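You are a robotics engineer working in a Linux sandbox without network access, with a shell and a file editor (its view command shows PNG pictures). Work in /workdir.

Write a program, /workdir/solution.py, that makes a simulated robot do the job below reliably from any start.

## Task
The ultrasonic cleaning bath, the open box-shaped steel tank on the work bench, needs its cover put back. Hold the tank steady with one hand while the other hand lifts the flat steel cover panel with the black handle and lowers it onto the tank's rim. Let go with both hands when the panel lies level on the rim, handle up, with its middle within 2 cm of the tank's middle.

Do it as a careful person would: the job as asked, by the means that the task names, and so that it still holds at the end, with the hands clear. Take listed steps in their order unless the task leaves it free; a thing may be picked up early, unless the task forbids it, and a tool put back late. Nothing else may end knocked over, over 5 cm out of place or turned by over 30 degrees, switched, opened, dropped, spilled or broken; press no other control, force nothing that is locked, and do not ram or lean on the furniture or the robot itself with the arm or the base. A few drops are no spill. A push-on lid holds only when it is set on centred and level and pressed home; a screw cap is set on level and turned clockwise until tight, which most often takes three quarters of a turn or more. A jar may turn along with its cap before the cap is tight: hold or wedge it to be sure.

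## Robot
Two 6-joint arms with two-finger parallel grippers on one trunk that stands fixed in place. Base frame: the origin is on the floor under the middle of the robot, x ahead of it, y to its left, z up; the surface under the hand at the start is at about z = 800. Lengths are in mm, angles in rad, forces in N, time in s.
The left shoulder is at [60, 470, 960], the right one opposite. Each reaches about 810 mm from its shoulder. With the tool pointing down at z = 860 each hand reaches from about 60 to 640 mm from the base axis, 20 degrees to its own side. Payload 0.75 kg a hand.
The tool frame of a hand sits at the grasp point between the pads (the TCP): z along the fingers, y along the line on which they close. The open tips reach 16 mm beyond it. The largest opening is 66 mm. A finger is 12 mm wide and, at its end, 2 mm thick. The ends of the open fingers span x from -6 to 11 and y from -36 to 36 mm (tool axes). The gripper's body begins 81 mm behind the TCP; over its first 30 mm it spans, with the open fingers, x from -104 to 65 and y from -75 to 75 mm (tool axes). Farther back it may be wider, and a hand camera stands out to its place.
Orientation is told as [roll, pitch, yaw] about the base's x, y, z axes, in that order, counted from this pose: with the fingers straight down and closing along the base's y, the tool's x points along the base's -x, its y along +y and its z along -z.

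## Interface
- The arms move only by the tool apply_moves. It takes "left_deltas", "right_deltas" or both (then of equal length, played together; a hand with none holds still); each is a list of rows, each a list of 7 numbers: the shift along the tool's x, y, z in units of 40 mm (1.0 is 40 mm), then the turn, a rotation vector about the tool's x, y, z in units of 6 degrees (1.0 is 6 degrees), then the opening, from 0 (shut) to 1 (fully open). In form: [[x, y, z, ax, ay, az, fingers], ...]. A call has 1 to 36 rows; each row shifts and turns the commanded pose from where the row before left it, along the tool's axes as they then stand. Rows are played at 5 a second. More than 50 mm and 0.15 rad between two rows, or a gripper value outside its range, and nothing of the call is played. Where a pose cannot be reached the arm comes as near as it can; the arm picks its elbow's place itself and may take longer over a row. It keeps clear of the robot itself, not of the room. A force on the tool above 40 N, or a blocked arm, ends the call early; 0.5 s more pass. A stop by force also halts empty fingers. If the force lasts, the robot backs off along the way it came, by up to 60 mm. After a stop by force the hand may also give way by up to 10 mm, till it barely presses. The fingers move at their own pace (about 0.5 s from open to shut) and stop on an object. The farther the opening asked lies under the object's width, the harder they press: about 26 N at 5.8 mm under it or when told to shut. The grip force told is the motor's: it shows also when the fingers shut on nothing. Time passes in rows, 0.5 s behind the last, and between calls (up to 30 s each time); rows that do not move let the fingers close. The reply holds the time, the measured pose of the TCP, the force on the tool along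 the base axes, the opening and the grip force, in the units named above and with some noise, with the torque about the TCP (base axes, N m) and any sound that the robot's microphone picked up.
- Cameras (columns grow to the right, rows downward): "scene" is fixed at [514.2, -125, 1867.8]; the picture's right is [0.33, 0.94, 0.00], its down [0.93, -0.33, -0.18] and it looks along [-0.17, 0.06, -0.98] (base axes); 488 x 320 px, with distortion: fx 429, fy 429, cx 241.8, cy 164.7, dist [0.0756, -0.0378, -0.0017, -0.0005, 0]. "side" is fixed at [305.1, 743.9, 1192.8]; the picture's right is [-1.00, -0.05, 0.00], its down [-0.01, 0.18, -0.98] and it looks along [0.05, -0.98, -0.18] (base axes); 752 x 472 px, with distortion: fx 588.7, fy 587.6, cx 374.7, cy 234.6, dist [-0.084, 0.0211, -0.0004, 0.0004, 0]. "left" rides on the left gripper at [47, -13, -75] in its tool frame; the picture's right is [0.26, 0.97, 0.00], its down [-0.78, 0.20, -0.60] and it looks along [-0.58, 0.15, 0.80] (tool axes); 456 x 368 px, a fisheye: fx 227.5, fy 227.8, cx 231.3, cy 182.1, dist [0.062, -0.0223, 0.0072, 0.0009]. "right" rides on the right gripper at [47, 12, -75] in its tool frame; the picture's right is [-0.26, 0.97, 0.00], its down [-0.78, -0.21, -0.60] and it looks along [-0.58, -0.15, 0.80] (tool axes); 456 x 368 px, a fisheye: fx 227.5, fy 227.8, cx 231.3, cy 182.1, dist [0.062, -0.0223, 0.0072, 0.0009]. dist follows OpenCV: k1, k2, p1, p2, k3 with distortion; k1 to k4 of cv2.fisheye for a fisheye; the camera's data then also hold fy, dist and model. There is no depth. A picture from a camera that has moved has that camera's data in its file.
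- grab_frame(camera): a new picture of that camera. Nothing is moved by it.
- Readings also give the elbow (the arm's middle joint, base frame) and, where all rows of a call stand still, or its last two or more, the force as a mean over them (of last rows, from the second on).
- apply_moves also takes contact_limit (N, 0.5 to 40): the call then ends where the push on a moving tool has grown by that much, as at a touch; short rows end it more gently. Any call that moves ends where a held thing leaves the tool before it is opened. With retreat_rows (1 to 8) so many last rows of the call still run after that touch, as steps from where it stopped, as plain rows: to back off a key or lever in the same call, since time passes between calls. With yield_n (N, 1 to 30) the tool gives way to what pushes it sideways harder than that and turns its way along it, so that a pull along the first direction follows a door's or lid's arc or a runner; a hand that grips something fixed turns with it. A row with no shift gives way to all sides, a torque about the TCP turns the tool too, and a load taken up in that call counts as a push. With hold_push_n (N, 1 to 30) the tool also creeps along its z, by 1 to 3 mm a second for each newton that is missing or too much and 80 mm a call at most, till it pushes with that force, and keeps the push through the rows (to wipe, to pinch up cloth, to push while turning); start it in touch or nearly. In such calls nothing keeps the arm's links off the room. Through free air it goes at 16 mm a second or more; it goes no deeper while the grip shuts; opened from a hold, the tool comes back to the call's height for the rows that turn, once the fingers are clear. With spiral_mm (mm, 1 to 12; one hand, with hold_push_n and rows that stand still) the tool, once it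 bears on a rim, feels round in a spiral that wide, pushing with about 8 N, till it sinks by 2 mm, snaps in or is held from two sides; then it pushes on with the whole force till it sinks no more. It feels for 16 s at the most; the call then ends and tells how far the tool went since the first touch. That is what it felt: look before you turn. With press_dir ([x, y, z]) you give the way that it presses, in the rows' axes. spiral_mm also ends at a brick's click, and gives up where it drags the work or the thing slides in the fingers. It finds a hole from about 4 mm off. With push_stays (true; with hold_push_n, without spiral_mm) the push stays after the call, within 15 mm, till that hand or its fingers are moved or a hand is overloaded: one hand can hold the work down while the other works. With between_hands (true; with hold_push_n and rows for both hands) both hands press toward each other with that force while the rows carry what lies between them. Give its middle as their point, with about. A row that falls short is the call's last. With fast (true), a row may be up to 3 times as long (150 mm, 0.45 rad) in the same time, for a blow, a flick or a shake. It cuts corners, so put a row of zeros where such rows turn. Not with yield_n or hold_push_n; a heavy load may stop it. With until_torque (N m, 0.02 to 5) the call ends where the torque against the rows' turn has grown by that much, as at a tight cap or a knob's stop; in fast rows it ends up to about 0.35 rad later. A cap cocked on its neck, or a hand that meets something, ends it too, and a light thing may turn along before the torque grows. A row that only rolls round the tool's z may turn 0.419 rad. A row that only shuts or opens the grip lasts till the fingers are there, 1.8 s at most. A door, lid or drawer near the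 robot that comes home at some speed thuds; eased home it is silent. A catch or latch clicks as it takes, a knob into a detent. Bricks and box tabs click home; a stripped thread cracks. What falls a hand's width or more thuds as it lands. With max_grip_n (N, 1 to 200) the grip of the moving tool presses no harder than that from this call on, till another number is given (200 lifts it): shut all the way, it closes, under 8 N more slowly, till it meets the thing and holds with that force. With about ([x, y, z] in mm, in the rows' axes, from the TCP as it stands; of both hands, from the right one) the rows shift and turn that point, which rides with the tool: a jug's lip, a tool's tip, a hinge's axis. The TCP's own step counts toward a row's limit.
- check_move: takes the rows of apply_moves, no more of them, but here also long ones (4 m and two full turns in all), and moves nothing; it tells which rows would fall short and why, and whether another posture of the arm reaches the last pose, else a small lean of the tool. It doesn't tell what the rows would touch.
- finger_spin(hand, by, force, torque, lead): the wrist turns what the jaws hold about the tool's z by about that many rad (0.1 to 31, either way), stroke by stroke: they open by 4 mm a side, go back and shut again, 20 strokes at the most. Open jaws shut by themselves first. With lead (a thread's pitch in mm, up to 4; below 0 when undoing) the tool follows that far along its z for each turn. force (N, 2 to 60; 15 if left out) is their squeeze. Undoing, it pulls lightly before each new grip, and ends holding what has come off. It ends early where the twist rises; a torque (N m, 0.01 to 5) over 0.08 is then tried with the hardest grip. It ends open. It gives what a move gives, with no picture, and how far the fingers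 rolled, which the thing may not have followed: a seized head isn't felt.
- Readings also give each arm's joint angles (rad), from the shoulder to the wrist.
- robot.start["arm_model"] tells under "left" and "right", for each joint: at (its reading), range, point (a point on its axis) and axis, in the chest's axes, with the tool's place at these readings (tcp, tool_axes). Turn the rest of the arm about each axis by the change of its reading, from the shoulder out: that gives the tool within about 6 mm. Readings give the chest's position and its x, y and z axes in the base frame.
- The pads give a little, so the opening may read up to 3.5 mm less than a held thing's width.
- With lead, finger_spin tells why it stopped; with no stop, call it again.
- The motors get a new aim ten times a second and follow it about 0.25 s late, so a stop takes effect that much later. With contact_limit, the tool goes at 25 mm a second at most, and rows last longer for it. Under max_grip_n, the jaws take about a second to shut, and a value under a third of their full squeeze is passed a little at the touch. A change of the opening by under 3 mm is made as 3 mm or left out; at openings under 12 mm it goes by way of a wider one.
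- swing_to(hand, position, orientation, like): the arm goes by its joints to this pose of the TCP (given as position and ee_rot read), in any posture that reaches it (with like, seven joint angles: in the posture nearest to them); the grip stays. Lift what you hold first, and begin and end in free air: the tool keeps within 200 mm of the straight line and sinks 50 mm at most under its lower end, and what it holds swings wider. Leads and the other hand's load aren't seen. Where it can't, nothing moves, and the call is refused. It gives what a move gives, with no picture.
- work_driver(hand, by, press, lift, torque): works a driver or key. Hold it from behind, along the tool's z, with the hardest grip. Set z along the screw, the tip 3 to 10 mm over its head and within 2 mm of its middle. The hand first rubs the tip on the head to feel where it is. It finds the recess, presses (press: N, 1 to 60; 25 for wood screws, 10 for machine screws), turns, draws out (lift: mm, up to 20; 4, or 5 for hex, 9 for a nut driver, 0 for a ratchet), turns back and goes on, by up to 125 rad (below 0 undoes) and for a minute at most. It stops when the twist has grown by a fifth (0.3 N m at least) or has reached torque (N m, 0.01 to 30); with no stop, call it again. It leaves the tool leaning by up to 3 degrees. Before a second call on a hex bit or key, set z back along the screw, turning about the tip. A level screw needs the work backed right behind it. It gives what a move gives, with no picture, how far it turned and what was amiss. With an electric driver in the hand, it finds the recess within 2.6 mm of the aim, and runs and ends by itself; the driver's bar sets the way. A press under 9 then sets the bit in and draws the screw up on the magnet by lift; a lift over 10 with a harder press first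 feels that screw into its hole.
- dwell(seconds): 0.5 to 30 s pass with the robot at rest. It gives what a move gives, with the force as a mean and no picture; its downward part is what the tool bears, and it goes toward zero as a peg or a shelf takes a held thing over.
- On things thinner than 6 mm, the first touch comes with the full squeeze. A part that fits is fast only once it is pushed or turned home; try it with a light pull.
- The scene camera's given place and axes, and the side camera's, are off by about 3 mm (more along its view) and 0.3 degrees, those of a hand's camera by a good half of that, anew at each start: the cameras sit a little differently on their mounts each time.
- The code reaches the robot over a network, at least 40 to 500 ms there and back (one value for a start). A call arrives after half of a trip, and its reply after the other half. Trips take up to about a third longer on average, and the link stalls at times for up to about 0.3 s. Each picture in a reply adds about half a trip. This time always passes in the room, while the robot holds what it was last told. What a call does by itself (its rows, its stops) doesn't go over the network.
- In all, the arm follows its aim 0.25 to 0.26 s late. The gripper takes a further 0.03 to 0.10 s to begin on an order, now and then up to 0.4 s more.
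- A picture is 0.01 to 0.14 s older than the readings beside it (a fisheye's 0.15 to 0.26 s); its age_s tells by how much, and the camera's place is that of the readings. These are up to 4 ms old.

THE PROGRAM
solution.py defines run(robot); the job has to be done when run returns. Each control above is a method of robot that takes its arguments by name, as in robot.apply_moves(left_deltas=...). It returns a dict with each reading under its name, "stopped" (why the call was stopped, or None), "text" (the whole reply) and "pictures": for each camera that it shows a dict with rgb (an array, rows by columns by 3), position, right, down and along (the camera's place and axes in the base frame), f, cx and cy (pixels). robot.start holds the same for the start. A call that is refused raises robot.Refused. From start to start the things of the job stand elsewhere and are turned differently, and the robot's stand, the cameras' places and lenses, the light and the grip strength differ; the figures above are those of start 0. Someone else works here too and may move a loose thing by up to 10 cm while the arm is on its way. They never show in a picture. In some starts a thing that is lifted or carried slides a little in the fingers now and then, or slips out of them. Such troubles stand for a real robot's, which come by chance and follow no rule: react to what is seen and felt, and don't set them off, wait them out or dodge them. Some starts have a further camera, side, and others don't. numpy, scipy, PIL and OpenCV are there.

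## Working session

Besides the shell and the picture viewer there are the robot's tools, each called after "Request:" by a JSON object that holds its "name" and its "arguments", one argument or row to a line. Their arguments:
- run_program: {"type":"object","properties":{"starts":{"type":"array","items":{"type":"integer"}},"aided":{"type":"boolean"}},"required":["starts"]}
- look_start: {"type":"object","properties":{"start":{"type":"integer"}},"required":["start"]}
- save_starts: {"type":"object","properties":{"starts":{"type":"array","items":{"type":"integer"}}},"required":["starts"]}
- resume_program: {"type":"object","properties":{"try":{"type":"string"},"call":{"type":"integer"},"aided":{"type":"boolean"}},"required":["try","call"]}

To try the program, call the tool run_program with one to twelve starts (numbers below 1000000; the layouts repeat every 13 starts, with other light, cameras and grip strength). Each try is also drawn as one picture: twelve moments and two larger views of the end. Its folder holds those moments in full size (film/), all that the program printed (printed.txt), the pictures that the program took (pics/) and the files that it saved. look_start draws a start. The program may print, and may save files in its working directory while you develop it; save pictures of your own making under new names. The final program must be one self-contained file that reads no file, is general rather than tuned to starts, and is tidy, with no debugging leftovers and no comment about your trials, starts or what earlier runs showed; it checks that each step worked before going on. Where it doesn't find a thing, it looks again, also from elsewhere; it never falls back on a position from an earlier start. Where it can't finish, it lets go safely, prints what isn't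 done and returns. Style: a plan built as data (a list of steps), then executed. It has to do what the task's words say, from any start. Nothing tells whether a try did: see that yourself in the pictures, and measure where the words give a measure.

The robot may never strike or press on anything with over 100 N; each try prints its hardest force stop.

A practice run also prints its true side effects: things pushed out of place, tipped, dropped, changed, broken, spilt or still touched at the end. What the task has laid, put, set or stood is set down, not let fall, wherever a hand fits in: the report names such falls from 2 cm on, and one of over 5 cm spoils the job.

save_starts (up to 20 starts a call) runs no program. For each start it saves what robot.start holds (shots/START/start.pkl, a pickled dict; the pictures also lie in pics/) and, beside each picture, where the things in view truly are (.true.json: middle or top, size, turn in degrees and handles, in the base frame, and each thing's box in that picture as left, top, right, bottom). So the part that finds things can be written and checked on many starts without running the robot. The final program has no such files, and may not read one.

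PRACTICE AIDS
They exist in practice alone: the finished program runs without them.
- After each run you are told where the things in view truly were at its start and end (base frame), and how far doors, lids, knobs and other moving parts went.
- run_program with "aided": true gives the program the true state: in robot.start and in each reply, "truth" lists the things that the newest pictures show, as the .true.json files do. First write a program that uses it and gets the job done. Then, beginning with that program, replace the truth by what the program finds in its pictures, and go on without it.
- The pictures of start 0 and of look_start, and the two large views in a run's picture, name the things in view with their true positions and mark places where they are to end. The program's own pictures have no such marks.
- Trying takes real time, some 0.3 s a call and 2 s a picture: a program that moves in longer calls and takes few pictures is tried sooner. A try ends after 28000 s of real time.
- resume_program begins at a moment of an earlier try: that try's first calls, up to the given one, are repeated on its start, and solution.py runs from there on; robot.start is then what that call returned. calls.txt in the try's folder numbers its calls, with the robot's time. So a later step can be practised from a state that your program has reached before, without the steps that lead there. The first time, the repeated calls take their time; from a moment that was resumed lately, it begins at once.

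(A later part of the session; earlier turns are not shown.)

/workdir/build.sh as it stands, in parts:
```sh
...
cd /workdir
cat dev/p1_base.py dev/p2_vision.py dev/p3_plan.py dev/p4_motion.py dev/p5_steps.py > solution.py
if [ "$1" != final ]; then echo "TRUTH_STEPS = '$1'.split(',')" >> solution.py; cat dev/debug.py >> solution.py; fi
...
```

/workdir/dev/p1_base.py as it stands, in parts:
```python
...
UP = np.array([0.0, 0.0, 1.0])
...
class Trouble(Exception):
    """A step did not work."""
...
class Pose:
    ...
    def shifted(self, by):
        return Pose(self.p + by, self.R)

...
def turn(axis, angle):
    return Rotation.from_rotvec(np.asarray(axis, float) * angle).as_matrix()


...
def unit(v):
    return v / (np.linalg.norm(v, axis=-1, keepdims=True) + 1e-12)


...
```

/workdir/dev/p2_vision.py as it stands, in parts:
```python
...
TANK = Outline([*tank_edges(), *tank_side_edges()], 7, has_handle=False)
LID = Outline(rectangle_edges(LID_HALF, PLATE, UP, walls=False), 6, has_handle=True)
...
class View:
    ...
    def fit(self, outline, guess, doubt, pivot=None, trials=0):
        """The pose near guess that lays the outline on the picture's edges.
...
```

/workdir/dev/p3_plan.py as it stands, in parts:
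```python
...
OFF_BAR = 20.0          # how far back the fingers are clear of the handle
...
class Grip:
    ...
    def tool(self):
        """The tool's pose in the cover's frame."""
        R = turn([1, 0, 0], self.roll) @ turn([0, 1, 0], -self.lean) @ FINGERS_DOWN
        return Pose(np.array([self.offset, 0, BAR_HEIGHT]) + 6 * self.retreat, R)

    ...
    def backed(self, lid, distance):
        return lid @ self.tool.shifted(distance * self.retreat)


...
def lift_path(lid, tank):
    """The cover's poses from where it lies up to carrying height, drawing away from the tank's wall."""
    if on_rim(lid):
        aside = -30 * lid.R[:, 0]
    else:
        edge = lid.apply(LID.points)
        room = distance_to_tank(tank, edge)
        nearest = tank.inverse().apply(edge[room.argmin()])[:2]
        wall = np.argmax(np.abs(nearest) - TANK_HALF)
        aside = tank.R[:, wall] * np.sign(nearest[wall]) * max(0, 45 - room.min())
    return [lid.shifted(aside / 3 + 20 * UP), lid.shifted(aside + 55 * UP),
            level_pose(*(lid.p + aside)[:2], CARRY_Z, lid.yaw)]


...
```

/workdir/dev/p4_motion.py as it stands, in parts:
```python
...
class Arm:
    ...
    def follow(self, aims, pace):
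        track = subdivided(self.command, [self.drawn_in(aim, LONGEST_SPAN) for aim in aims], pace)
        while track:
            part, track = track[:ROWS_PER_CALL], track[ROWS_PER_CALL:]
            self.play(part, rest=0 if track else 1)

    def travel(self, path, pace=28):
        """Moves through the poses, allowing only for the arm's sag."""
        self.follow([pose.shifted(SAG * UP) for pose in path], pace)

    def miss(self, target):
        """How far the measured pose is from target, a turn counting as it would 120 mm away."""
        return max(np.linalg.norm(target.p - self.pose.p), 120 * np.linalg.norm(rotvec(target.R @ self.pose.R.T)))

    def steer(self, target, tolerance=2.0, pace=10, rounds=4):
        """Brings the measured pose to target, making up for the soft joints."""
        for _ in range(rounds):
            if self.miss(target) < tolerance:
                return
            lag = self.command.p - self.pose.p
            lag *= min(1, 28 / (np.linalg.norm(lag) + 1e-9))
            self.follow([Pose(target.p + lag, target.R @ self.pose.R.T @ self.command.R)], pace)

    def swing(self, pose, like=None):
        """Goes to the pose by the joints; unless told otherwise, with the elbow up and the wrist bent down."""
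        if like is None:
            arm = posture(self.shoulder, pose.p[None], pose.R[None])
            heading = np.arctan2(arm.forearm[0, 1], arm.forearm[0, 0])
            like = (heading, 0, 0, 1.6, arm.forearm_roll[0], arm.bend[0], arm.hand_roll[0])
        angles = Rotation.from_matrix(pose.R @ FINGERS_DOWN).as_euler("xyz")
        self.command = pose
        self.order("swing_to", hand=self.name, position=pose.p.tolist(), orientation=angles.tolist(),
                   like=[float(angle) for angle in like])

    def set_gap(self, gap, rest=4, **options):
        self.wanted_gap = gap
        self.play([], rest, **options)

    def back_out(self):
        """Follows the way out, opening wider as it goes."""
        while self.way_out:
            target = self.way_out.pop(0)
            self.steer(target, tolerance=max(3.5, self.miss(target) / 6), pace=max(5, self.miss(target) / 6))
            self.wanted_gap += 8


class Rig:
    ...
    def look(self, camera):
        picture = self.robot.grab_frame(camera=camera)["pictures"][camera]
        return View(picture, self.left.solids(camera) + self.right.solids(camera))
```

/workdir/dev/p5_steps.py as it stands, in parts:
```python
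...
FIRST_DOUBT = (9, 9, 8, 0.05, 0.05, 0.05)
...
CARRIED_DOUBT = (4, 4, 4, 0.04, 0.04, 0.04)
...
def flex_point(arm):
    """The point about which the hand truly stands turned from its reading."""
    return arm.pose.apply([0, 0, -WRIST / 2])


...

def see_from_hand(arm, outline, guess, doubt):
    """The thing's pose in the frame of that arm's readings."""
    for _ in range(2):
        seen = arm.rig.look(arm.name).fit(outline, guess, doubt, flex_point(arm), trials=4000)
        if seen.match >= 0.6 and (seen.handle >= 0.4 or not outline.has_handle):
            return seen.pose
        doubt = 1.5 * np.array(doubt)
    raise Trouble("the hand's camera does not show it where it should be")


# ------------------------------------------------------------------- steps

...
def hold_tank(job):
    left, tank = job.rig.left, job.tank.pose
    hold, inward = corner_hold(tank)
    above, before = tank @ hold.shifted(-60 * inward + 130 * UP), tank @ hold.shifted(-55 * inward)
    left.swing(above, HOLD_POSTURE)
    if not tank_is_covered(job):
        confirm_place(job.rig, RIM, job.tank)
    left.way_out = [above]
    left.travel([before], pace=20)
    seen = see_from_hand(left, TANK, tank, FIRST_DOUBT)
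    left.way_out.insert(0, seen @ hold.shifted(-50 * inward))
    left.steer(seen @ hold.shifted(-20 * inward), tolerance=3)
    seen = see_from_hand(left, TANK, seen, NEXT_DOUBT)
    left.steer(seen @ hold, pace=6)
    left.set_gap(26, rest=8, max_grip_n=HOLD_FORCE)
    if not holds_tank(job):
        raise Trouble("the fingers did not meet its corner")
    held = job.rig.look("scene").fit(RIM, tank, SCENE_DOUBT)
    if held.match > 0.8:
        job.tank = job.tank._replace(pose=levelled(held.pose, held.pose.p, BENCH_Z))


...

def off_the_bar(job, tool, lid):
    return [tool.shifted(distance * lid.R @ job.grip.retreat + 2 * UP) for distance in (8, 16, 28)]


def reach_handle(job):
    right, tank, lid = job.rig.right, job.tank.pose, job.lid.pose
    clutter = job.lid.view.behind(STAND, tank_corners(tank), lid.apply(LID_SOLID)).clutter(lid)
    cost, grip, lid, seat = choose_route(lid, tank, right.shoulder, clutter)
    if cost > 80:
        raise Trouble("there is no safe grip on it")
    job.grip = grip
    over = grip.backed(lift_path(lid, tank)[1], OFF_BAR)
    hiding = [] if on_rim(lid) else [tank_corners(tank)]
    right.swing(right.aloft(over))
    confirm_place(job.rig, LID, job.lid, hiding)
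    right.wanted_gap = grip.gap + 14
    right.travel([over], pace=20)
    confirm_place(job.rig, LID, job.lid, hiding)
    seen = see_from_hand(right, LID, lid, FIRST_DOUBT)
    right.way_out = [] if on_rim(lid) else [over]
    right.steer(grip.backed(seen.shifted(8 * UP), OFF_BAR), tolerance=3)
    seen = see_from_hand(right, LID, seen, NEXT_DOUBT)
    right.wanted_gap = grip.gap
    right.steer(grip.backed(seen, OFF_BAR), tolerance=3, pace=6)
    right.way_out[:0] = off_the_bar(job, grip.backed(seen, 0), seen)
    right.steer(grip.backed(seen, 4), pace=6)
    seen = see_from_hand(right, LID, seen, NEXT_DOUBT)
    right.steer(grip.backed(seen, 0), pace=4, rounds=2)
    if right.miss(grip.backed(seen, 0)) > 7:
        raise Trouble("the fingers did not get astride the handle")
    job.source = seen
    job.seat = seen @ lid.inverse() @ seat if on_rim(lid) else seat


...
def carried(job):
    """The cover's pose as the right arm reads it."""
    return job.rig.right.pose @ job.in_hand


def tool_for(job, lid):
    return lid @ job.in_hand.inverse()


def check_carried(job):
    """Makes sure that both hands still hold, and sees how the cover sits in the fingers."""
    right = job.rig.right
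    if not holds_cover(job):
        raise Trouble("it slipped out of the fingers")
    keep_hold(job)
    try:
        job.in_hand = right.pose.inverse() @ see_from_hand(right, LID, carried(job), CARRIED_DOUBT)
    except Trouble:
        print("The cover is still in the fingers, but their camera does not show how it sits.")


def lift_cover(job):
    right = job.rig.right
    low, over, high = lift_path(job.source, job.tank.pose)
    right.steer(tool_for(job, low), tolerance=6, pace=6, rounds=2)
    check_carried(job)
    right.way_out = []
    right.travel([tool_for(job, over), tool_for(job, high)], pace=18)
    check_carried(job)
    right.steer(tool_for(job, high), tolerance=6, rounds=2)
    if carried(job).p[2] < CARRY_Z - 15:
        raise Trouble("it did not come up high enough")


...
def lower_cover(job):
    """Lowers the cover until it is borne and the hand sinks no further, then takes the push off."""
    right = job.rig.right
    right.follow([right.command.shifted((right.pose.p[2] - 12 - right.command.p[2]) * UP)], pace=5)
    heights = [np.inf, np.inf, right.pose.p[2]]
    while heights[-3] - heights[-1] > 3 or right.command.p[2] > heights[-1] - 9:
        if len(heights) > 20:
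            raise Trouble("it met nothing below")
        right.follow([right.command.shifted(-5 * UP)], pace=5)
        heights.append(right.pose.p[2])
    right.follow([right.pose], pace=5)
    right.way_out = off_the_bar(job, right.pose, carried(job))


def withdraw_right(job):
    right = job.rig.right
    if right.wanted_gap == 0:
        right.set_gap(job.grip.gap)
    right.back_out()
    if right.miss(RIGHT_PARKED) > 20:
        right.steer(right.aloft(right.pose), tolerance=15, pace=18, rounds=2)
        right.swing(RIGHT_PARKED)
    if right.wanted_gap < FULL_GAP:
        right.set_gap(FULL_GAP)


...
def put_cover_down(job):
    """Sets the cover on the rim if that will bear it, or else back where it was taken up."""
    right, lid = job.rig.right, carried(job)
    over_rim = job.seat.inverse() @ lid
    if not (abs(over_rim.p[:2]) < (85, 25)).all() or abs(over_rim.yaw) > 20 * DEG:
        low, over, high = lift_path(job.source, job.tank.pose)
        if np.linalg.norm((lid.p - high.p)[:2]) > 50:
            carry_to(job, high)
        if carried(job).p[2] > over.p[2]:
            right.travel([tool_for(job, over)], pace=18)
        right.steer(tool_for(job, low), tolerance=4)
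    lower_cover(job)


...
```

View /workdir/pics/m.png

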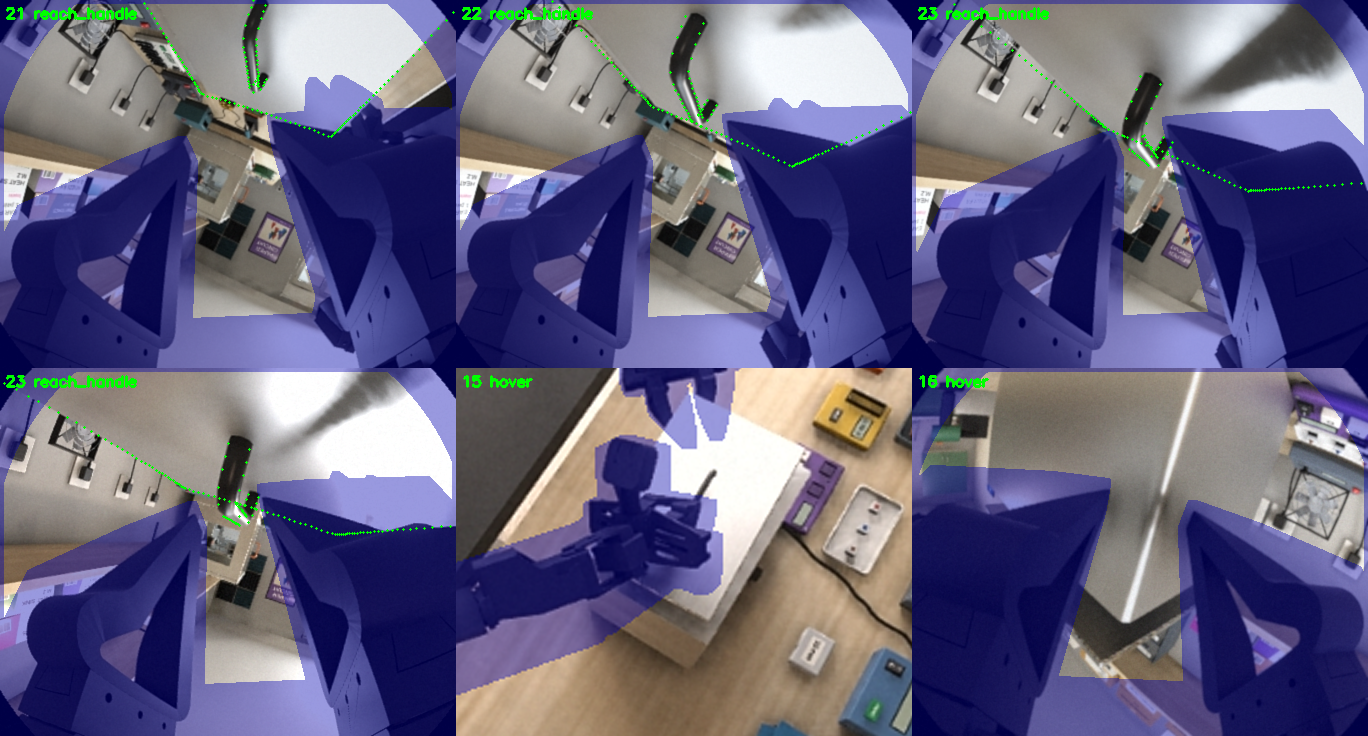

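```bash
cd /workdir && awk '/STEP reach_handle/{f=1} f' runs/008_start12/trace.txt | cut -c1-185 | head -62
```

```text
STEP reach_handle
    grip cost 9.1 lean 55 roll -12 off -6 gap 48 yaw -71 seat [447.1 101.  980. ]
  reach_hand r t31 n0 p[ 360.7 -295.6 1105.7] lag[-0.   1.4  4.3] [ 0.2 -0.9 -0.4] F[ -8.4 -12.7  -5.6] |16| sp504 g66.0/0.1 L44.2/4.8 
    look 6 scene TRUE lid [360.0, -302.0, 816.0] y-71 t0 z800  tank [448.0, 100.0, 890.0] y90 t0 z800
    fit 6 scene LID p[ 357.6 -300.6  799.7] y109.1 up[ 0. -0.] d[ 0.1  1.  -0.3] m0.81 n125 h1.00 M127
  reach_hand r t35 n11 p[ 361.3 -293.6  912.4] lag[-0.6 -0.6  1.5] [ 0.2 -0.1 -0.2] F[1.1 2.3 5.8] |6| sp439 g61.9/0.0 L44.2/5.4 
    look 7 scene TRUE lid [360.0, -302.0, 816.0] y-71 t0 z800  tank [448.0, 100.0, 890.0] y90 t0 z800
    fit 7 scene LID p[ 357.3 -300.6  800.1] y109.4 up[ 0. -0.] d[-0.3  1.   0.1] m0.89 n94 h0.25 M89
    look 8 right TRUE lid [360.0, -302.0, 816.0] y-71 t0 z800  tank [448.0, 100.0, 890.0] y90 t0 z800
    fit 8 right LID p[ 360.4 -306.2  802.1] y-71.0 up[0.9 1.1] d[ 2.9 -4.6  2.1] m0.95 n93 h0.77 M103
  reach_hand r t38 n7 p[ 362.7 -297.7  863.1] lag[ 1.  -0.6  0.3] [-0.2 -0.4 -0. ] F[1.  2.9 4.8] |6| sp434 g61.9/0.0 L44.2/5.3 
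    look 9 right TRUE lid [360.0, -302.0, 816.0] y-71 t0 z800  tank [448.0, 100.0, 890.0] y90 t0 z800
    fit 9 right LID p[ 361.9 -305.6  802.2] y-71.1 up[0.9 1.2] d[1.5 0.5 0.1] m0.82 n105 h0.55 M96
  reach_hand r t40 n3 p[ 362.9 -299.5  852.6] lag[4.1 1.9 1.6] [ 0.3 -0.9 -0. ] F[-8.3 -8.8  5.1] |13| sp435 g48.0/0.1 L44.2/5.1 
  reach_hand r t42 n2 p[ 366.6 -297.   852.9] lag[3.4 1.8 2.7] [ 0.4 -0.7  0.1] F[-8.6 -7.8  4.4] |12| sp438 g48.0/0.0 L44.2/5.4 
  reach_hand r t43 n4 p[ 365.6 -297.4  840.3] lag[0.3 0.7 0.8] [ 0.2 -0.2  0.2] F[2.6 1.4 4.3] |5| sp436 g48.0/0.1 L44.2/5.4 
  reach_hand r t45 n2 p[ 362.4 -298.1  837.2] lag[0.4 0.3 1.9] [ 0.1 -0.1  0.1] F[-1.2 -1.   4.8] |5| sp434 g48.0/0.0 L44.2/5.3 
    look 10 right TRUE lid [360.0, -302.0, 816.0] y-71 t0 z800  tank [448.0, 100.0, 890.0] y90 t0 z800
    fit 10 right LID p[ 362.6 -305.6  801.8] y-71.0 up[1.3 1.5] d[ 0.7 -0.  -0.4] m0.75 n89 h0.71 M80
  reach_hand r t46 n2 p[ 361.2 -298.9  833.8] lag[1.8 0.5 2.2] [ 0.3 -0.3  0.1] F[-5.8 -7.7  4.7] |11| sp434 g48.0/0.0 L44.2/5.1 
STEP grip_handle
  grip_handl r t48 n5 p[ 361.2 -298.9  833.7] lag[1.8 0.5 2.3] [ 0.3 -0.3  0.1] F[-2.9 -2.3  5.4] |7| sp434 g7.2/33.1 L44.2/5.4 
STEP lift_cover
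  lift_cover r t50 n5 p[ 359.3 -300.9  839.8] lag[ 3.7  2.5 16.2] [ 1.4 -1.5 -0. ] F[  7.5   8.8 -11.7] |16| sp434 g7.2/32.8 L44.2/5.1 
  lift_cover r t52 n4 p[ 360.6 -299.   855. ] lag[ 4.3  2.6 14.9] [ 1.5 -1.8 -0.2] F[-1.3 -2.5  0.7] |3| sp434 g0.0/25.8 L43.9/4.1 stopped in row 4 (right hand): the held thing left the
Could not lift the cover: the right arm stopped (stopped in row 4 (right hand): the held thing left the tool; the commanded pose is now the measured one).
STEP withdraw_right
  withdraw_r r t54 n4 p[ 360.7 -298.9  855. ] lag[-0.1 -0.1  0. ] [0. 0. 0.] F[-0.9 -1.4  0.6] |2| sp434 g48.2/0.0 L43.2/6.9 
  withdraw_r r t56 n4 p[ 362.1 -297.6  848.2] lag[ 1.2 -0.6 -3.9] [-0.3 -0.1 -0. ] F[-5.5 -5.8  4.6] |9| sp434 g48.2/0.0 L43.0/5.9 
  withdraw_r r t57 n2 p[ 363.3 -298.2  844.3] lag[ 1.3 -0.6 -3.9] [-0.3  0.2 -0. ] F[-6.  -5.   5.3] |9| sp434 g48.2/0.0 L42.7/5.6 
  withdraw_r r t59 n3 p[ 364.1 -298.4  846.7] lag[2.2 0.4 1.4] [ 0.1 -0.1 -0.1] F[-5.9 -7.1 -1.4] |9| sp435 g56.4/0.1 L42.7/5.8 
  withdraw_r r t60 n3 p[ 364.7 -298.   847.9] lag[2.6 0.9 5.6] [ 0.6 -0.7 -0.3] F[-3.2 -2.5 -5.2] |7| sp437 g56.4/0.1 L42.7/5.3 
  withdraw_r r t62 n2 p[ 364.8 -298.3  849. ] lag[2.9 1.8 8.6] [ 1.3 -1.2 -0.4] F[-1.9 -1.6 -7.8] |8| sp437 g56.4/0.1 L42.7/5.4 
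  withdraw_r r t63 n5 p[ 367.3 -296.9  862.4] lag[ 3.2  2.3 10. ] [ 1.3 -0.9 -0. ] F[ 1.5  1.5 -9.5] |10| sp439 g64.3/0.2 L42.7/5.3 
  withdraw_r r t66 n7 p[ 363.4 -294.4  907.3] lag[0.5 2.6 9.6] [ 1.3 -0.9  0.1] F[ 3.9  2.9 -8.8] |10| sp439 g64.3/0.0 L42.7/5.5 
  withdraw_r r t69 n13 p[ 365.6 -289.1 1109.2] lag[-1.7 -2.7 10.4] [ 1.3 -1.2 -0.1] F[ 2.4  0.3 -7. ] |7| sp512 g64.3/0.0 L42.5/5.1 
  withdraw_r r t72 n0 p[ 202.3 -521.  1148.2] lag[-2.3  1.   1.8] [-0.  -1.2  0.3] F[ 7.  -1.3  9.7] |12| sp418 g64.3/0.0 L42.0/8.0 
STEP find_cover
    look 11 scene TRUE lid [356.0, -305.0, 816.0] y-71 t0 z800  tank [448.0, 100.0, 890.0] y90 t0 z800
    fit 11 scene LID p[ 353.5 -303.2  800.2] y108.4 up[ 0. -0.] d[ 0.5 -1.2  0.2] m0.87 n186 h1.00 M184
    fit 11 scene LID p[ 353.5 -304.3  799. ] y108.5 up[ 0. -0.] d[-5.5 12.7 -1. ] m0.91 n186 h1.00 M190
    fit 11 scene LID p[ 353.7 -302.2  801.7] y108.4 up[-0.  0.] d[  3.7 -15.2   1.7] m0.92 n186 h1.00 M190
STEP reach_handle
    grip cost 9.3 lean 55 roll -12 off -6 gap 48 yaw -72 seat [447.1 101.  980. ]
  reach_hand r t77 n0 p[ 356.5 -298.4 1105.7] lag[0.2 1.6 4.3] [ 0.1 -0.9 -0. ] F[-10.  -14.1  -5.6] |18| sp501 g64.3/0.0 L41.3/5.6 
    look 12 scene TRUE lid [356.0, -305.0, 816.0] y-71 t0 z800  tank [448.0, 100.0, 890.0] y90 t0 z800
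    fit 12 scene LID p[ 353.7 -303.6  799.6] y108.5 up[ 0. -0.] d[ 0.2  0.6 -0.4] m0.80 n123 h1.00 M125
  reach_hand r t81 n11 p[ 356.9 -296.6  913.5] lag[-0.2 -0.2  0.4] [-0.  -0.1  0. ] F[1.6 1.6 6. ] |6| sp435 g64.3/0.1 L41.3/6.1 
    look 13 scene TRUE lid [356.0, -305.0, 816.0] y-71 t0 z800  tank [448.0, 100.0, 890.0] y90 t0 z800
    fit 13 scene LID p[ 353.4 -303.3  800.1] y108.8 up[ 0. -0.] d[-0.1  1.   0.1] m0.90 n96 h1.00 M113
    look 14 right TRUE lid [356.0, -305.0, 816.0] y-71 t0 z800  tank [448.0, 100.0, 890.0] y90 t0 z800
    fit 14 right LID p[ 356. -309.  802.] y-71.5 up[0.9 1.1] d[ 2.6 -4.7  2. ] m0.92 n92 h0.68 M97
  reach_hand r t84 n7 p[ 357.9 -300.5  859.8] lag[ 1.9 -0.3  2.4] [ 0.  -0.2  0.1] F[-3.7 -3.3  3.8] |6| sp430 g64.3/0.1 L41.3/5.7 
    look 15 right TRUE lid [356.0, -305.0, 816.0] y-71 t0 z800  tank [448.0, 100.0, 890.0] y90 t0 z800
    fit 15 right LID p[ 357.7 -308.2  802.3] y-71.6 up[0.9 1.3] d[1.7 0.8 0.3] m0.78 n103 h0.55 M90
  reach_hand r t86 n3 p[ 360.  -301.3  854.4] lag[3.7 1.4 1.9] [ 0.4 -0.8  0. ] F[-9.6 -8.2  4.7] |13| sp432 g48.2/0.0 L41.0/5.6 
  reach_hand r t88 n4 p[ 361.5 -300.6  839.5] lag[0.6 1.  0.9] [ 0.  -0.4  0.1] F[0.7 1.5 4.7] |5| sp432 g48.2/0.0 L41.0/5.8 
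  reach_hand r t90 n2 p[ 358.9 -301.8  837.4] lag[0.1 1.7 1.9] [-0.1 -0.1  0.4] F[-2.  -2.5  5.6] |6| sp430 g48.2/0.0 L41.0/5.6 
    look 16 right TRUE lid [356.0, -305.0, 816.0] y-71 t0 z800  tank [448.0, 100.0, 890.0] y90 t0 z800
    fit 16 right LID p[ 358.3 -307.1  802.3] y-71.8 up[1.  1.3] d[0.6 1.  0. ] m0.76 n87 h0.64 M78
  reach_hand r t91 n2 p[ 357.8 -301.7  833.7] lag[0.4 3.1 2.7] [ 0.1 -0.5 -0. ] F[-6.9 -9.7  4.5] |13| sp431 g48.2/0.1 L41.0/5.5 
STEP grip_handle
```

```bash
cd /workdir && python - <<'EOF'
p='dev/p3_plan.py'; s=open(p).read()
s=s.replace("return [lid.shifted(aside / 3 + 20 * UP), lid.shifted","return [lid.shifted(22 * UP), lid.shifted")
open(p,'w').write(s)

p='dev/p4_motion.py'; s=open(p).read()
s=s.replace('''            lag = self.command.p - self.pose.p
            lag *= min(1, 28 / (np.linalg.norm(lag) + 1e-9))
''','''            lag = np.clip(self.command.p - self.pose.p, -20, (20, 20, 50))
''')
s=s.replace('''    def swing(self, pose, like=None):''','''    def start_rising(self):
        """Winds the shoulder up against its friction until the tool begins to rise."""
        start = self.pose
        reach = (start.p - self.shoulder) * [1, 1, 0]
        R = turn(unit(np.cross(reach, UP)), 5 / np.linalg.norm(reach))
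        for _ in range(14):
            self.follow([Pose(self.shoulder + R @ (self.command.p - self.shoulder), R @ self.command.R)], pace=10)
            if self.pose.p[2] > start.p[2] + 2.5:
                return
        raise Trouble(f"the {self.name} hand does not come up")

    def swing(self, pose, like=None):''')
s=s.replace('''        """Follows the way out, opening wider as it goes."""
        while self.way_out:
            target = self.way_out.pop(0)
            self.steer(target, tolerance=max(3.5, self.miss(target) / 6), pace=max(5, self.miss(target) / 6))
            self.wanted_gap += 8
''','''        while self.way_out:
            self.steer(self.way_out.pop(0), tolerance=8, pace=12, rounds=2)
''')
open(p,'w').write(s)

p='dev/p5_steps.py'; s=open(p).read()
a=s.index('def see_from_hand'); b=s.index('# ------------------------------------------------------------------- steps')
s=s[:a]+'''def see_from_hand(arm, outline, guess, doubt, least=0.4):
    """The thing's pose in the frame of that arm's readings."""
    for _ in range(2):
        seen = arm.rig.look(arm.name).fit(outline, guess, doubt, flex_point(arm), trials=4000)
        if seen.match >= least and (seen.handle >= 0.8 * least or not outline.has_handle):
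            return seen.pose
        doubt = 1.5 * np.array(doubt)
    raise Trouble("the hand's camera does not show it where it should be")


'''+s[b:]
s=s.replace("see_from_hand(left, TANK, tank, FIRST_DOUBT)","see_from_hand(left, TANK, tank, FIRST_DOUBT, least=0.55)")
s=s.replace("see_from_hand(right, LID, lid, FIRST_DOUBT)","see_from_hand(right, LID, lid, FIRST_DOUBT, least=0.55)")
s=s.replace("see_from_hand(right, LID, carried(job), CARRIED_DOUBT)","see_from_hand(right, LID, carried(job), CARRIED_DOUBT, least=0.55)")
s=s.replace('''def off_the_bar(job, tool, lid):
    return [tool.shifted(distance * lid.R @ job.grip.retreat + 2 * UP) for distance in (8, 16, 28)]


''','')
s=s.replace('''    right.way_out[:0] = off_the_bar(job, grip.backed(seen, 0), seen)
''','')
s=s.replace('''    right.steer(tool_for(job, low), tolerance=6, pace=6, rounds=2)
    check_carried(job)
    right.way_out = []
    right.travel([tool_for(job, over), tool_for(job, high)], pace=18)
    check_carried(job)
    right.steer(tool_for(job, high), tolerance=6, rounds=2)
    if''','''    right.start_rising()
    right.steer(tool_for(job, low), tolerance=6, pace=6, rounds=3)
    check_carried(job)
    right.way_out = []
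    for pose in (over, high):
        right.steer(tool_for(job, pose), tolerance=8, pace=16, rounds=3)
    check_carried(job)
    if''')
s=s.replace('''    right.follow([right.command.shifted((right.pose.p[2] - 12 - right.command.p[2]) * UP)], pace=5)
''','''    right.follow([right.pose.shifted(-5 * UP)], pace=5)
''')
s=s.replace('''    right.way_out = off_the_bar(job, right.pose, carried(job))
''','')
s=s.replace('''def withdraw_right(job):
    right = job.rig.right
    if right.wanted_gap == 0:
        right.set_gap(job.grip.gap)
    right.back_out()
''','''def leave_handle(job):
    """Opens, and draws the fingers off the bar along their slant, opening wider as they clear the plate."""
    right, grip = job.rig.right, job.grip
    right.set_gap(grip.gap)
    start = right.pose
    retreat = start.R @ grip.tool.R.T @ grip.retreat
    right.start_rising()
    for distance in (10, 18, 30):
        right.steer(start.shifted(distance * retreat + 2 * UP), tolerance=3.5, pace=5)
        right.wanted_gap = grip.gap + distance


def withdraw_right(job):
    right = job.rig.right
    if job.grip and right.wanted_gap <= job.grip.gap:
        leave_handle(job)
    right.back_out()
''')
s=s.replace('''        right.steer(tool_for(job, low), tolerance=4)
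    lower_cover(job)''','''        right.steer(tool_for(job, low), tolerance=4)
        right.way_out = [job.grip.backed(over, OFF_BAR)]
    lower_cover(job)''')
open(p,'w').write(s)
EOF
./build.sh none
```

```text
(no output)
```

Request:
{"name": "run_program", "arguments": {
  "starts": [9,1,2,5,6,11],
  "aided": true
}}

```text
start 9: the program ran to its end; ended at 115 s after 74 calls; force stops 0; side effects: none; picture: runs/009_start9/film.png
truly, at the start (base frame, mm): ultrasonic bath middle [448.0, 150.0, 890.0], turned 90.0 degrees; bath lid middle [473.0, -96.0, 816.0], turned 6.0 degrees; air duster trigger key middle [300.0, -450.0, 969.0], slid to -0.0 (shut 0.0, open 2.0); ultrasonic bath timer knob middle [544.0, 184.0, 832.0], turned to 0.0 degrees (shut 0.0, open 270.0); macro pad c key middle [516.0, 347.0, 820.0], slid to -0.0 (shut 0.0, open 4.0); air duster middle [343.0, -450.0, 883.0], turned 90.0 degrees; macro pad b key middle [516.0, 371.0, 820.0], slid to -0.0 (shut 0.0, open 4.0); macro pad a key middle [516.0, 395.0, 820.0], slid to -0.0 (shut 0.0, open 4.0)
truly, at the end (base frame, mm): ultrasonic bath middle [448.0, 150.0, 890.0], turned 90.0 degrees; bath lid middle [442.0, 162.0, 996.0], turned 88.0 degrees; air duster trigger key middle [300.0, -450.0, 969.0], slid to -0.0 (shut 0.0, open 2.0); air duster middle [343.0, -450.0, 883.0], turned 90.0 degrees; macro pad d key middle [516.0, 323.0, 820.0], slid to -0.0 (shut 0.0, open 4.0); macro pad c key middle [516.0, 347.0, 820.0], slid to -0.0 (shut 0.0, open 4.0); macro pad b key middle [516.0, 371.0, 820.0], slid to -0.0 (shut 0.0, open 4.0); macro pad power switch middle [519.0, 298.0, 818.0], turned to -0.0 degrees (shut 0.0, open 24.0); macro pad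 a key middle [516.0, 395.0, 820.0], slid to -0.0 (shut 0.0, open 4.0); macro pad middle [540.0, 350.0, 810.0], turned -90.0 degrees; ultrasonic bath timer knob middle [545.0, 184.0, 832.0], turned to 0.0 degrees (shut 0.0, open 270.0); battery tester test key middle [528.0, 482.0, 822.0], slid to -0.0 (shut 0.0, open 2.0); battery tester middle [550.0, 500.0, 814.0], turned -90.0 degrees; key switch middle [650.0, 300.0, 810.0], turned -90.0 degrees; key switch middle [650.0, 340.0, 810.0], turned -90.0 degrees; key switch middle [650.0, 380.0, 810.0], turned -90.0 degrees
truly, parts that move: air duster trigger key slides from 0 (shut) to 2 (open) mm: -0 at the start, -0 to -0 on the way, -0 at the end; ultrasonic bath timer knob turns from 0 (shut) to 270 (open) degrees: 0 at the start, 0 to 0 on the way, 0 at the end; macro pad c key slides from 0 (shut) to 4 (open) mm: -0 at the start, -0 to -0 on the way, -0 at the end; macro pad b key slides from 0 (shut) to 4 (open) mm: -0 at the start, -0 to -0 on the way, -0 at the end; macro pad a key slides from 0 (shut) to 4 (open) mm: -0 at the start, -0 to -0 on the way, -0 at the end; battery tester test key slides from 0 (shut) to 2 (open) mm: -0 at the start, -0 to -0 on the way, -0 at the end; macro pad d key slides from 0 (shut) to 4 (open) mm: -0 at the start, -0 to -0 on the way, -0 at the end; macro pad power switch turns from 0 (shut) to 24 (open) degrees: -0 at the start, -0 to -0 on the way, -0 at the end
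The cover is still in the fingers, but their camera does not show how it sits.
The cover is still in the fingers, but their camera does not show how it sits.
Done: the cover lies on the rim, 11 mm from the tank's middle.

start 1: the program ran to its end; ended at 101 s after 76 calls; force stops 0; side effects: none; picture: runs/009_start1/film.png
truly, at the start (base frame, mm): ultrasonic bath middle [448.0, 100.0, 890.0], turned 90.0 degrees; bath lid middle [495.0, -156.0, 816.0], turned -173.0 degrees; ultrasonic bath timer knob middle [544.0, 134.0, 832.0], turned to 0.0 degrees (shut 0.0, open 270.0); macro pad d key middle [516.0, 273.0, 820.0], slid to -0.0 (shut 0.0, open 4.0); macro pad c key middle [516.0, 297.0, 820.0], slid to -0.0 (shut 0.0, open 4.0); macro pad b key middle [516.0, 321.0, 820.0], slid to -0.0 (shut 0.0, open 4.0); macro pad a key middle [516.0, 345.0, 820.0], slid to -0.0 (shut 0.0, open 4.0); macro pad middle [540.0, 300.0, 810.0], turned -90.0 degrees; air duster trigger key middle [300.0, -500.0, 969.0], slid to -0.0 (shut 0.0, open 2.0); air duster middle [342.0, -500.0, 883.0], turned 90.0 degrees; battery tester test key middle [528.0, 432.0, 822.0], slid to -0.0 (shut 0.0, open 2.0)
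truly, at the end (base frame, mm): ultrasonic bath middle [448.0, 100.0, 890.0], turned 90.0 degrees; bath lid middle [443.0, 95.0, 996.0], turned -88.0 degrees; air duster trigger key middle [300.0, -500.0, 969.0], slid to -0.0 (shut 0.0, open 2.0); air duster middle [342.0, -500.0, 883.0], turned 90.0 degrees; macro pad d key middle [516.0, 273.0, 820.0], slid to -0.0 (shut 0.0, open 4.0); macro pad c key middle [516.0, 297.0, 820.0], slid to -0.0 (shut 0.0, open 4.0); macro pad b key middle [516.0, 321.0, 820.0], slid to -0.0 (shut 0.0, open 4.0); macro pad power switch middle [519.0, 248.0, 818.0], turned to -0.0 degrees (shut 0.0, open 24.0); macro pad a key middle [516.0, 345.0, 820.0], slid to -0.0 (shut 0.0, open 4.0); macro pad middle [540.0, 300.0, 810.0], turned -90.0 degrees; ultrasonic bath timer knob middle [545.0, 133.0, 832.0], turned to 0.0 degrees (shut 0.0, open 270.0); battery tester test key middle [528.0, 432.0, 822.0], slid to -0.0 (shut 0.0, open 2.0); battery tester middle [550.0, 450.0, 814.0], turned -90.0 degrees; key switch middle [650.0, 290.0, 810.0], turned -90.0 degrees; key switch middle [650.0, 250.0, 810.0], turned -90.0 degrees; key switch middle [650.0, 330.0, 810.0], turned -90.0 degrees
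truly, parts that move: ultrasonic bath timer knob turns from 0 (shut) to 270 (open) degrees: 0 at the start, 0 to 0 on the way, 0 at the end; macro pad d key slides from 0 (shut) to 4 (open) mm: -0 at the start, -0 to -0 on the way, -0 at the end; macro pad c key slides from 0 (shut) to 4 (open) mm: -0 at the start, -0 to -0 on the way, -0 at the end; macro pad b key slides from 0 (shut) to 4 (open) mm: -0 at the start, -0 to -0 on the way, -0 at the end; macro pad a key slides from 0 (shut) to 4 (open) mm: -0 at the start, -0 to -0 on the way, -0 at the end; air duster trigger key slides from 0 (shut) to 2 (open) mm: -0 at the start, -0 to -0 on the way, -0 at the end; battery tester test key slides from 0 (shut) to 2 (open) mm: -0 at the start, -0 to -0 on the way, -0 at the end; macro pad power switch turns from 0 (shut) to 24 (open) degrees: -0 at the start, -0 to -0 on the way, -0 at the end
Done: the cover lies on the rim, 8 mm from the tank's middle.

start 2: the program ran to its end; ended at 103 s after 76 calls; force stops 0; side effects: none; picture: runs/009_start2/film.png
truly, at the start (base frame, mm): ultrasonic bath middle [448.0, 50.0, 890.0], turned 90.0 degrees; bath lid middle [477.0, -253.0, 816.0], turned -8.0 degrees; air duster trigger key middle [300.0, -550.0, 969.0], slid to -0.0 (shut 0.0, open 2.0); macro pad b key middle [516.0, 271.0, 820.0], slid to -0.0 (shut 0.0, open 4.0); macro pad a key middle [516.0, 295.0, 820.0], slid to -0.0 (shut 0.0, open 4.0); macro pad middle [540.0, 250.0, 810.0], turned -90.0 degrees; air duster middle [342.0, -550.0, 883.0], turned 90.0 degrees
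truly, at the end (base frame, mm): ultrasonic bath middle [448.0, 50.0, 890.0], turned 90.0 degrees; bath lid middle [456.0, 47.0, 996.0], turned 92.0 degrees; air duster trigger key middle [300.0, -550.0, 969.0], slid to -0.0 (shut 0.0, open 2.0); air duster middle [342.0, -550.0, 883.0], turned 90.0 degrees; macro pad d key middle [516.0, 223.0, 820.0], slid to -0.0 (shut 0.0, open 4.0); macro pad c key middle [516.0, 247.0, 820.0], slid to -0.0 (shut 0.0, open 4.0); macro pad power switch middle [519.0, 198.0, 818.0], turned to -0.0 degrees (shut 0.0, open 24.0); macro pad b key middle [516.0, 271.0, 820.0], slid to -0.0 (shut 0.0, open 4.0); macro pad a key middle [516.0, 295.0, 820.0], slid to -0.0 (shut 0.0, open 4.0); macro pad middle [540.0, 250.0, 810.0], turned -90.0 degrees; battery tester test key middle [528.0, 382.0, 822.0], slid to -0.0 (shut 0.0, open 2.0); battery tester middle [550.0, 400.0, 814.0], turned -90.0 degrees; key switch middle [650.0, 200.0, 810.0], turned -90.0 degrees; key switch middle [650.0, 240.0, 810.0], turned -90.0 degrees; switch tray middle [650.0, 240.0, 806.0], turned -90.0 degrees; key switch middle [650.0, 280.0, 810.0], turned -90.0 degrees
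truly, parts that move: air duster trigger key slides from 0 (shut) to 2 (open) mm: -0 at the start, -0 to -0 on the way, -0 at the end; macro pad b key slides from 0 (shut) to 4 (open) mm: -0 at the start, -0 to -0 on the way, -0 at the end; macro pad a key slides from 0 (shut) to 4 (open) mm: -0 at the start, -0 to -0 on the way, -0 at the end; battery tester test key slides from 0 (shut) to 2 (open) mm: -0 at the start, -0 to -0 on the way, -0 at the end; macro pad d key slides from 0 (shut) to 4 (open) mm: -0 at the start, -0 to -0 on the way, -0 at the end; macro pad power switch turns from 0 (shut) to 24 (open) degrees: -0 at the start, -0 to -0 on the way, -0 at the end; macro pad c key slides from 0 (shut) to 4 (open) mm: -0 at the start, -0 to -0 on the way, -0 at the end; badge press ram slides from 0 (shut) to 60 (open) mm: -0 at the start, -0 to -0 on the way, -0 at the end
Done: the cover lies on the rim, 9 mm from the tank's middle.

start 5: the program ran to its end; ended at 96 s after 71 calls; force stops 0; side effects: none; picture: runs/009_start5/film.png
truly, at the start (base frame, mm): ultrasonic bath middle [448.0, 50.0, 890.0], turned 90.0 degrees; bath lid middle [332.0, -221.0, 816.0], turned -5.0 degrees; air duster trigger key middle [300.0, -550.0, 969.0], slid to -0.0 (shut 0.0, open 2.0); macro pad b key middle [516.0, 271.0, 820.0], slid to -0.0 (shut 0.0, open 4.0); macro pad a key middle [516.0, 295.0, 820.0], slid to -0.0 (shut 0.0, open 4.0); macro pad middle [540.0, 250.0, 810.0], turned -90.0 degrees; air duster middle [342.0, -550.0, 883.0], turned 90.0 degrees; badge blank middle [520.0, -420.0, 803.0], turned -90.0 degrees
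truly, at the end (base frame, mm): ultrasonic bath middle [448.0, 50.0, 890.0], turned 90.0 degrees; bath lid middle [441.0, 41.0, 996.0], turned 89.0 degrees; air duster trigger key middle [300.0, -550.0, 969.0], slid to -0.0 (shut 0.0, open 2.0); air duster middle [342.0, -550.0, 883.0], turned 90.0 degrees; macro pad c key middle [516.0, 247.0, 820.0], slid to -0.0 (shut 0.0, open 4.0); macro pad d key middle [516.0, 223.0, 820.0], slid to -0.0 (shut 0.0, open 4.0); macro pad b key middle [516.0, 271.0, 820.0], slid to -0.0 (shut 0.0, open 4.0); macro pad a key middle [516.0, 295.0, 820.0], slid to -0.0 (shut 0.0, open 4.0); macro pad power switch middle [519.0, 198.0, 818.0], turned to -0.0 degrees (shut 0.0, open 24.0); macro pad middle [540.0, 250.0, 810.0], turned -90.0 degrees; battery tester test key middle [528.0, 382.0, 822.0], slid to -0.0 (shut 0.0, open 2.0); battery tester middle [550.0, 400.0, 814.0], turned -90.0 degrees; key switch middle [650.0, 240.0, 810.0], turned -90.0 degrees; key switch middle [650.0, 200.0, 810.0], turned -90.0 degrees; key switch middle [650.0, 280.0, 810.0], turned -90.0 degrees; switch tray middle [650.0, 240.0, 806.0], turned -90.0 degrees
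truly, parts that move: air duster trigger key slides from 0 (shut) to 2 (open) mm: -0 at the start, -0 to -0 on the way, -0 at the end; macro pad b key slides from 0 (shut) to 4 (open) mm: -0 at the start, -0 to -0 on the way, -0 at the end; macro pad a key slides from 0 (shut) to 4 (open) mm: -0 at the start, -0 to -0 on the way, -0 at the end; battery tester test key slides from 0 (shut) to 2 (open) mm: -0 at the start, -0 to -0 on the way, -0 at the end; macro pad c key slides from 0 (shut) to 4 (open) mm: -0 at the start, -0 to -0 on the way, -0 at the end; macro pad d key slides from 0 (shut) to 4 (open) mm: -0 at the start, -0 to -0 on the way, -0 at the end; macro pad power switch turns from 0 (shut) to 24 (open) degrees: -0 at the start, -0 to -0 on the way, -0 at the end; label printer power switch turns from 0 (shut) to 24 (open) degrees: -0 at the start, -0 to -0 on the way, -0 at the end
Done: the cover lies on the rim, 10 mm from the tank's middle.

start 6: the program ran to its end; ended at 189 s after 128 calls; force stops 0; side effects: none; picture: runs/009_start6/film.png
truly, at the start (base frame, mm): ultrasonic bath middle [448.0, 100.0, 890.0], turned 90.0 degrees; bath lid middle [356.0, -264.0, 816.0], turned -89.0 degrees; air duster trigger key middle [300.0, -500.0, 969.0], slid to -0.0 (shut 0.0, open 2.0); macro pad c key middle [516.0, 297.0, 820.0], slid to -0.0 (shut 0.0, open 4.0); air duster middle [342.0, -500.0, 883.0], turned 90.0 degrees; macro pad b key middle [516.0, 321.0, 820.0], slid to -0.0 (shut 0.0, open 4.0)
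truly, at the end (base frame, mm): ultrasonic bath middle [448.0, 100.0, 890.0], turned 90.0 degrees; bath lid middle [447.0, 100.0, 996.0], turned -89.0 degrees; air duster trigger key middle [300.0, -500.0, 969.0], slid to -0.0 (shut 0.0, open 2.0); air duster middle [342.0, -500.0, 883.0], turned 90.0 degrees; macro pad c key middle [516.0, 297.0, 820.0], slid to -0.0 (shut 0.0, open 4.0); macro pad d key middle [516.0, 273.0, 820.0], slid to -0.0 (shut 0.0, open 4.0); macro pad b key middle [516.0, 321.0, 820.0], slid to -0.0 (shut 0.0, open 4.0); macro pad a key middle [516.0, 345.0, 820.0], slid to -0.0 (shut 0.0, open 4.0); macro pad power switch middle [519.0, 248.0, 818.0], turned to -0.0 degrees (shut 0.0, open 24.0); macro pad middle [540.0, 300.0, 810.0], turned -90.0 degrees; battery tester test key middle [528.0, 432.0, 822.0], slid to -0.0 (shut 0.0, open 2.0); battery tester middle [550.0, 450.0, 814.0], turned -90.0 degrees; key switch middle [650.0, 290.0, 810.0], turned -90.0 degrees; key switch middle [650.0, 250.0, 810.0], turned -90.0 degrees; key switch middle [650.0, 330.0, 810.0], turned -90.0 degrees; switch tray middle [650.0, 290.0, 806.0], turned -90.0 degrees
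truly, parts that move: air duster trigger key slides from 0 (shut) to 2 (open) mm: -0 at the start, -0 to -0 on the way, -0 at the end; macro pad c key slides from 0 (shut) to 4 (open) mm: -0 at the start, -0 to -0 on the way, -0 at the end; macro pad b key slides from 0 (shut) to 4 (open) mm: -0 at the start, -0 to -0 on the way, -0 at the end; macro pad a key slides from 0 (shut) to 4 (open) mm: -0 at the start, -0 to -0 on the way, -0 at the end; battery tester test key slides from 0 (shut) to 2 (open) mm: -0 at the start, -0 to -0 on the way, -0 at the end; macro pad d key slides from 0 (shut) to 4 (open) mm: -0 at the start, -0 to -0 on the way, -0 at the end; macro pad power switch turns from 0 (shut) to 24 (open) degrees: -0 at the start, -0 to -0 on the way, -0 at the end; label printer print key slides from 0 (shut) to 2 (open) mm: -0 at the start, -0 to -0 on the way, -0 at the end
Could not confirm that the cover is seated: it lies askew, 68 mm off the tank's middle.
Done: the cover lies on the rim, 1 mm from the tank's middle.

start 11: the program ran to its end; ended at 229 s after 170 calls; force stops 0; side effects: none; picture: runs/009_start11/film.png
truly, at the start (base frame, mm): ultrasonic bath middle [448.0, 150.0, 890.0], turned 90.0 degrees; bath lid middle [493.0, -123.0, 816.0], turned -165.0 degrees; air duster trigger key middle [300.0, -450.0, 969.0], slid to -0.0 (shut 0.0, open 2.0); macro pad b key middle [516.0, 371.0, 820.0], slid to -0.0 (shut 0.0, open 4.0); macro pad middle [540.0, 350.0, 810.0], turned -90.0 degrees; macro pad a key middle [516.0, 395.0, 820.0], slid to -0.0 (shut 0.0, open 4.0); air duster middle [343.0, -450.0, 883.0], turned 90.0 degrees
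truly, at the end (base frame, mm): ultrasonic bath middle [450.0, 149.0, 890.0], turned 90.0 degrees; bath lid middle [452.0, 154.0, 996.0], turned -90.0 degrees; air duster trigger key middle [300.0, -450.0, 969.0], slid to -0.0 (shut 0.0, open 2.0); air duster middle [343.0, -450.0, 883.0], turned 90.0 degrees; macro pad d key middle [516.0, 323.0, 820.0], slid to -0.0 (shut 0.0, open 4.0); macro pad c key middle [516.0, 347.0, 820.0], slid to -0.0 (shut 0.0, open 4.0); macro pad b key middle [516.0, 371.0, 820.0], slid to -0.0 (shut 0.0, open 4.0); macro pad power switch middle [520.0, 298.0, 818.0], turned to -0.0 degrees (shut 0.0, open 24.0); macro pad a key middle [516.0, 395.0, 820.0], slid to -0.0 (shut 0.0, open 4.0); macro pad middle [540.0, 350.0, 810.0], turned -90.0 degrees; battery tester test key middle [528.0, 482.0, 822.0], slid to -0.0 (shut 0.0, open 2.0); battery tester middle [550.0, 500.0, 814.0], turned -90.0 degrees; key switch middle [650.0, 340.0, 810.0], turned -90.0 degrees; key switch middle [650.0, 300.0, 810.0], turned -90.0 degrees; key switch middle [650.0, 380.0, 810.0], turned -90.0 degrees; switch tray middle [650.0, 340.0, 806.0], turned -90.0 degrees
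truly, parts that move: air duster trigger key slides from 0 (shut) to 2 (open) mm: -0 at the start, -0 to -0 on the way, -0 at the end; macro pad b key slides from 0 (shut) to 4 (open) mm: -0 at the start, -0 to -0 on the way, -0 at the end; macro pad a key slides from 0 (shut) to 4 (open) mm: -0 at the start, -0 to -0 on the way, -0 at the end; battery tester test key slides from 0 (shut) to 2 (open) mm: -0 at the start, -0 to -0 on the way, -0 at the end; macro pad d key slides from 0 (shut) to 4 (open) mm: -0 at the start, -0 to -0 on the way, -0 at the end; macro pad c key slides from 0 (shut) to 4 (open) mm: -0 at the start, -0 to -0 on the way, -0 at the end; macro pad power switch turns from 0 (shut) to 24 (open) degrees: -0 at the start, -0 to -0 on the way, -0 at the end; badge press ram slides from 0 (shut) to 60 (open) mm: -0 at the start, -0 to -0 on the way, -0 at the end
Could not lift the cover: the right arm stopped (stopped in row 4 (right hand): the held thing left the tool; the commanded pose is now the measured one).
Could not confirm that the cover is seated: it lies askew, 30 mm off the tank's middle.
Done: the cover lies on the rim, 8 mm from the tank's middle.
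```

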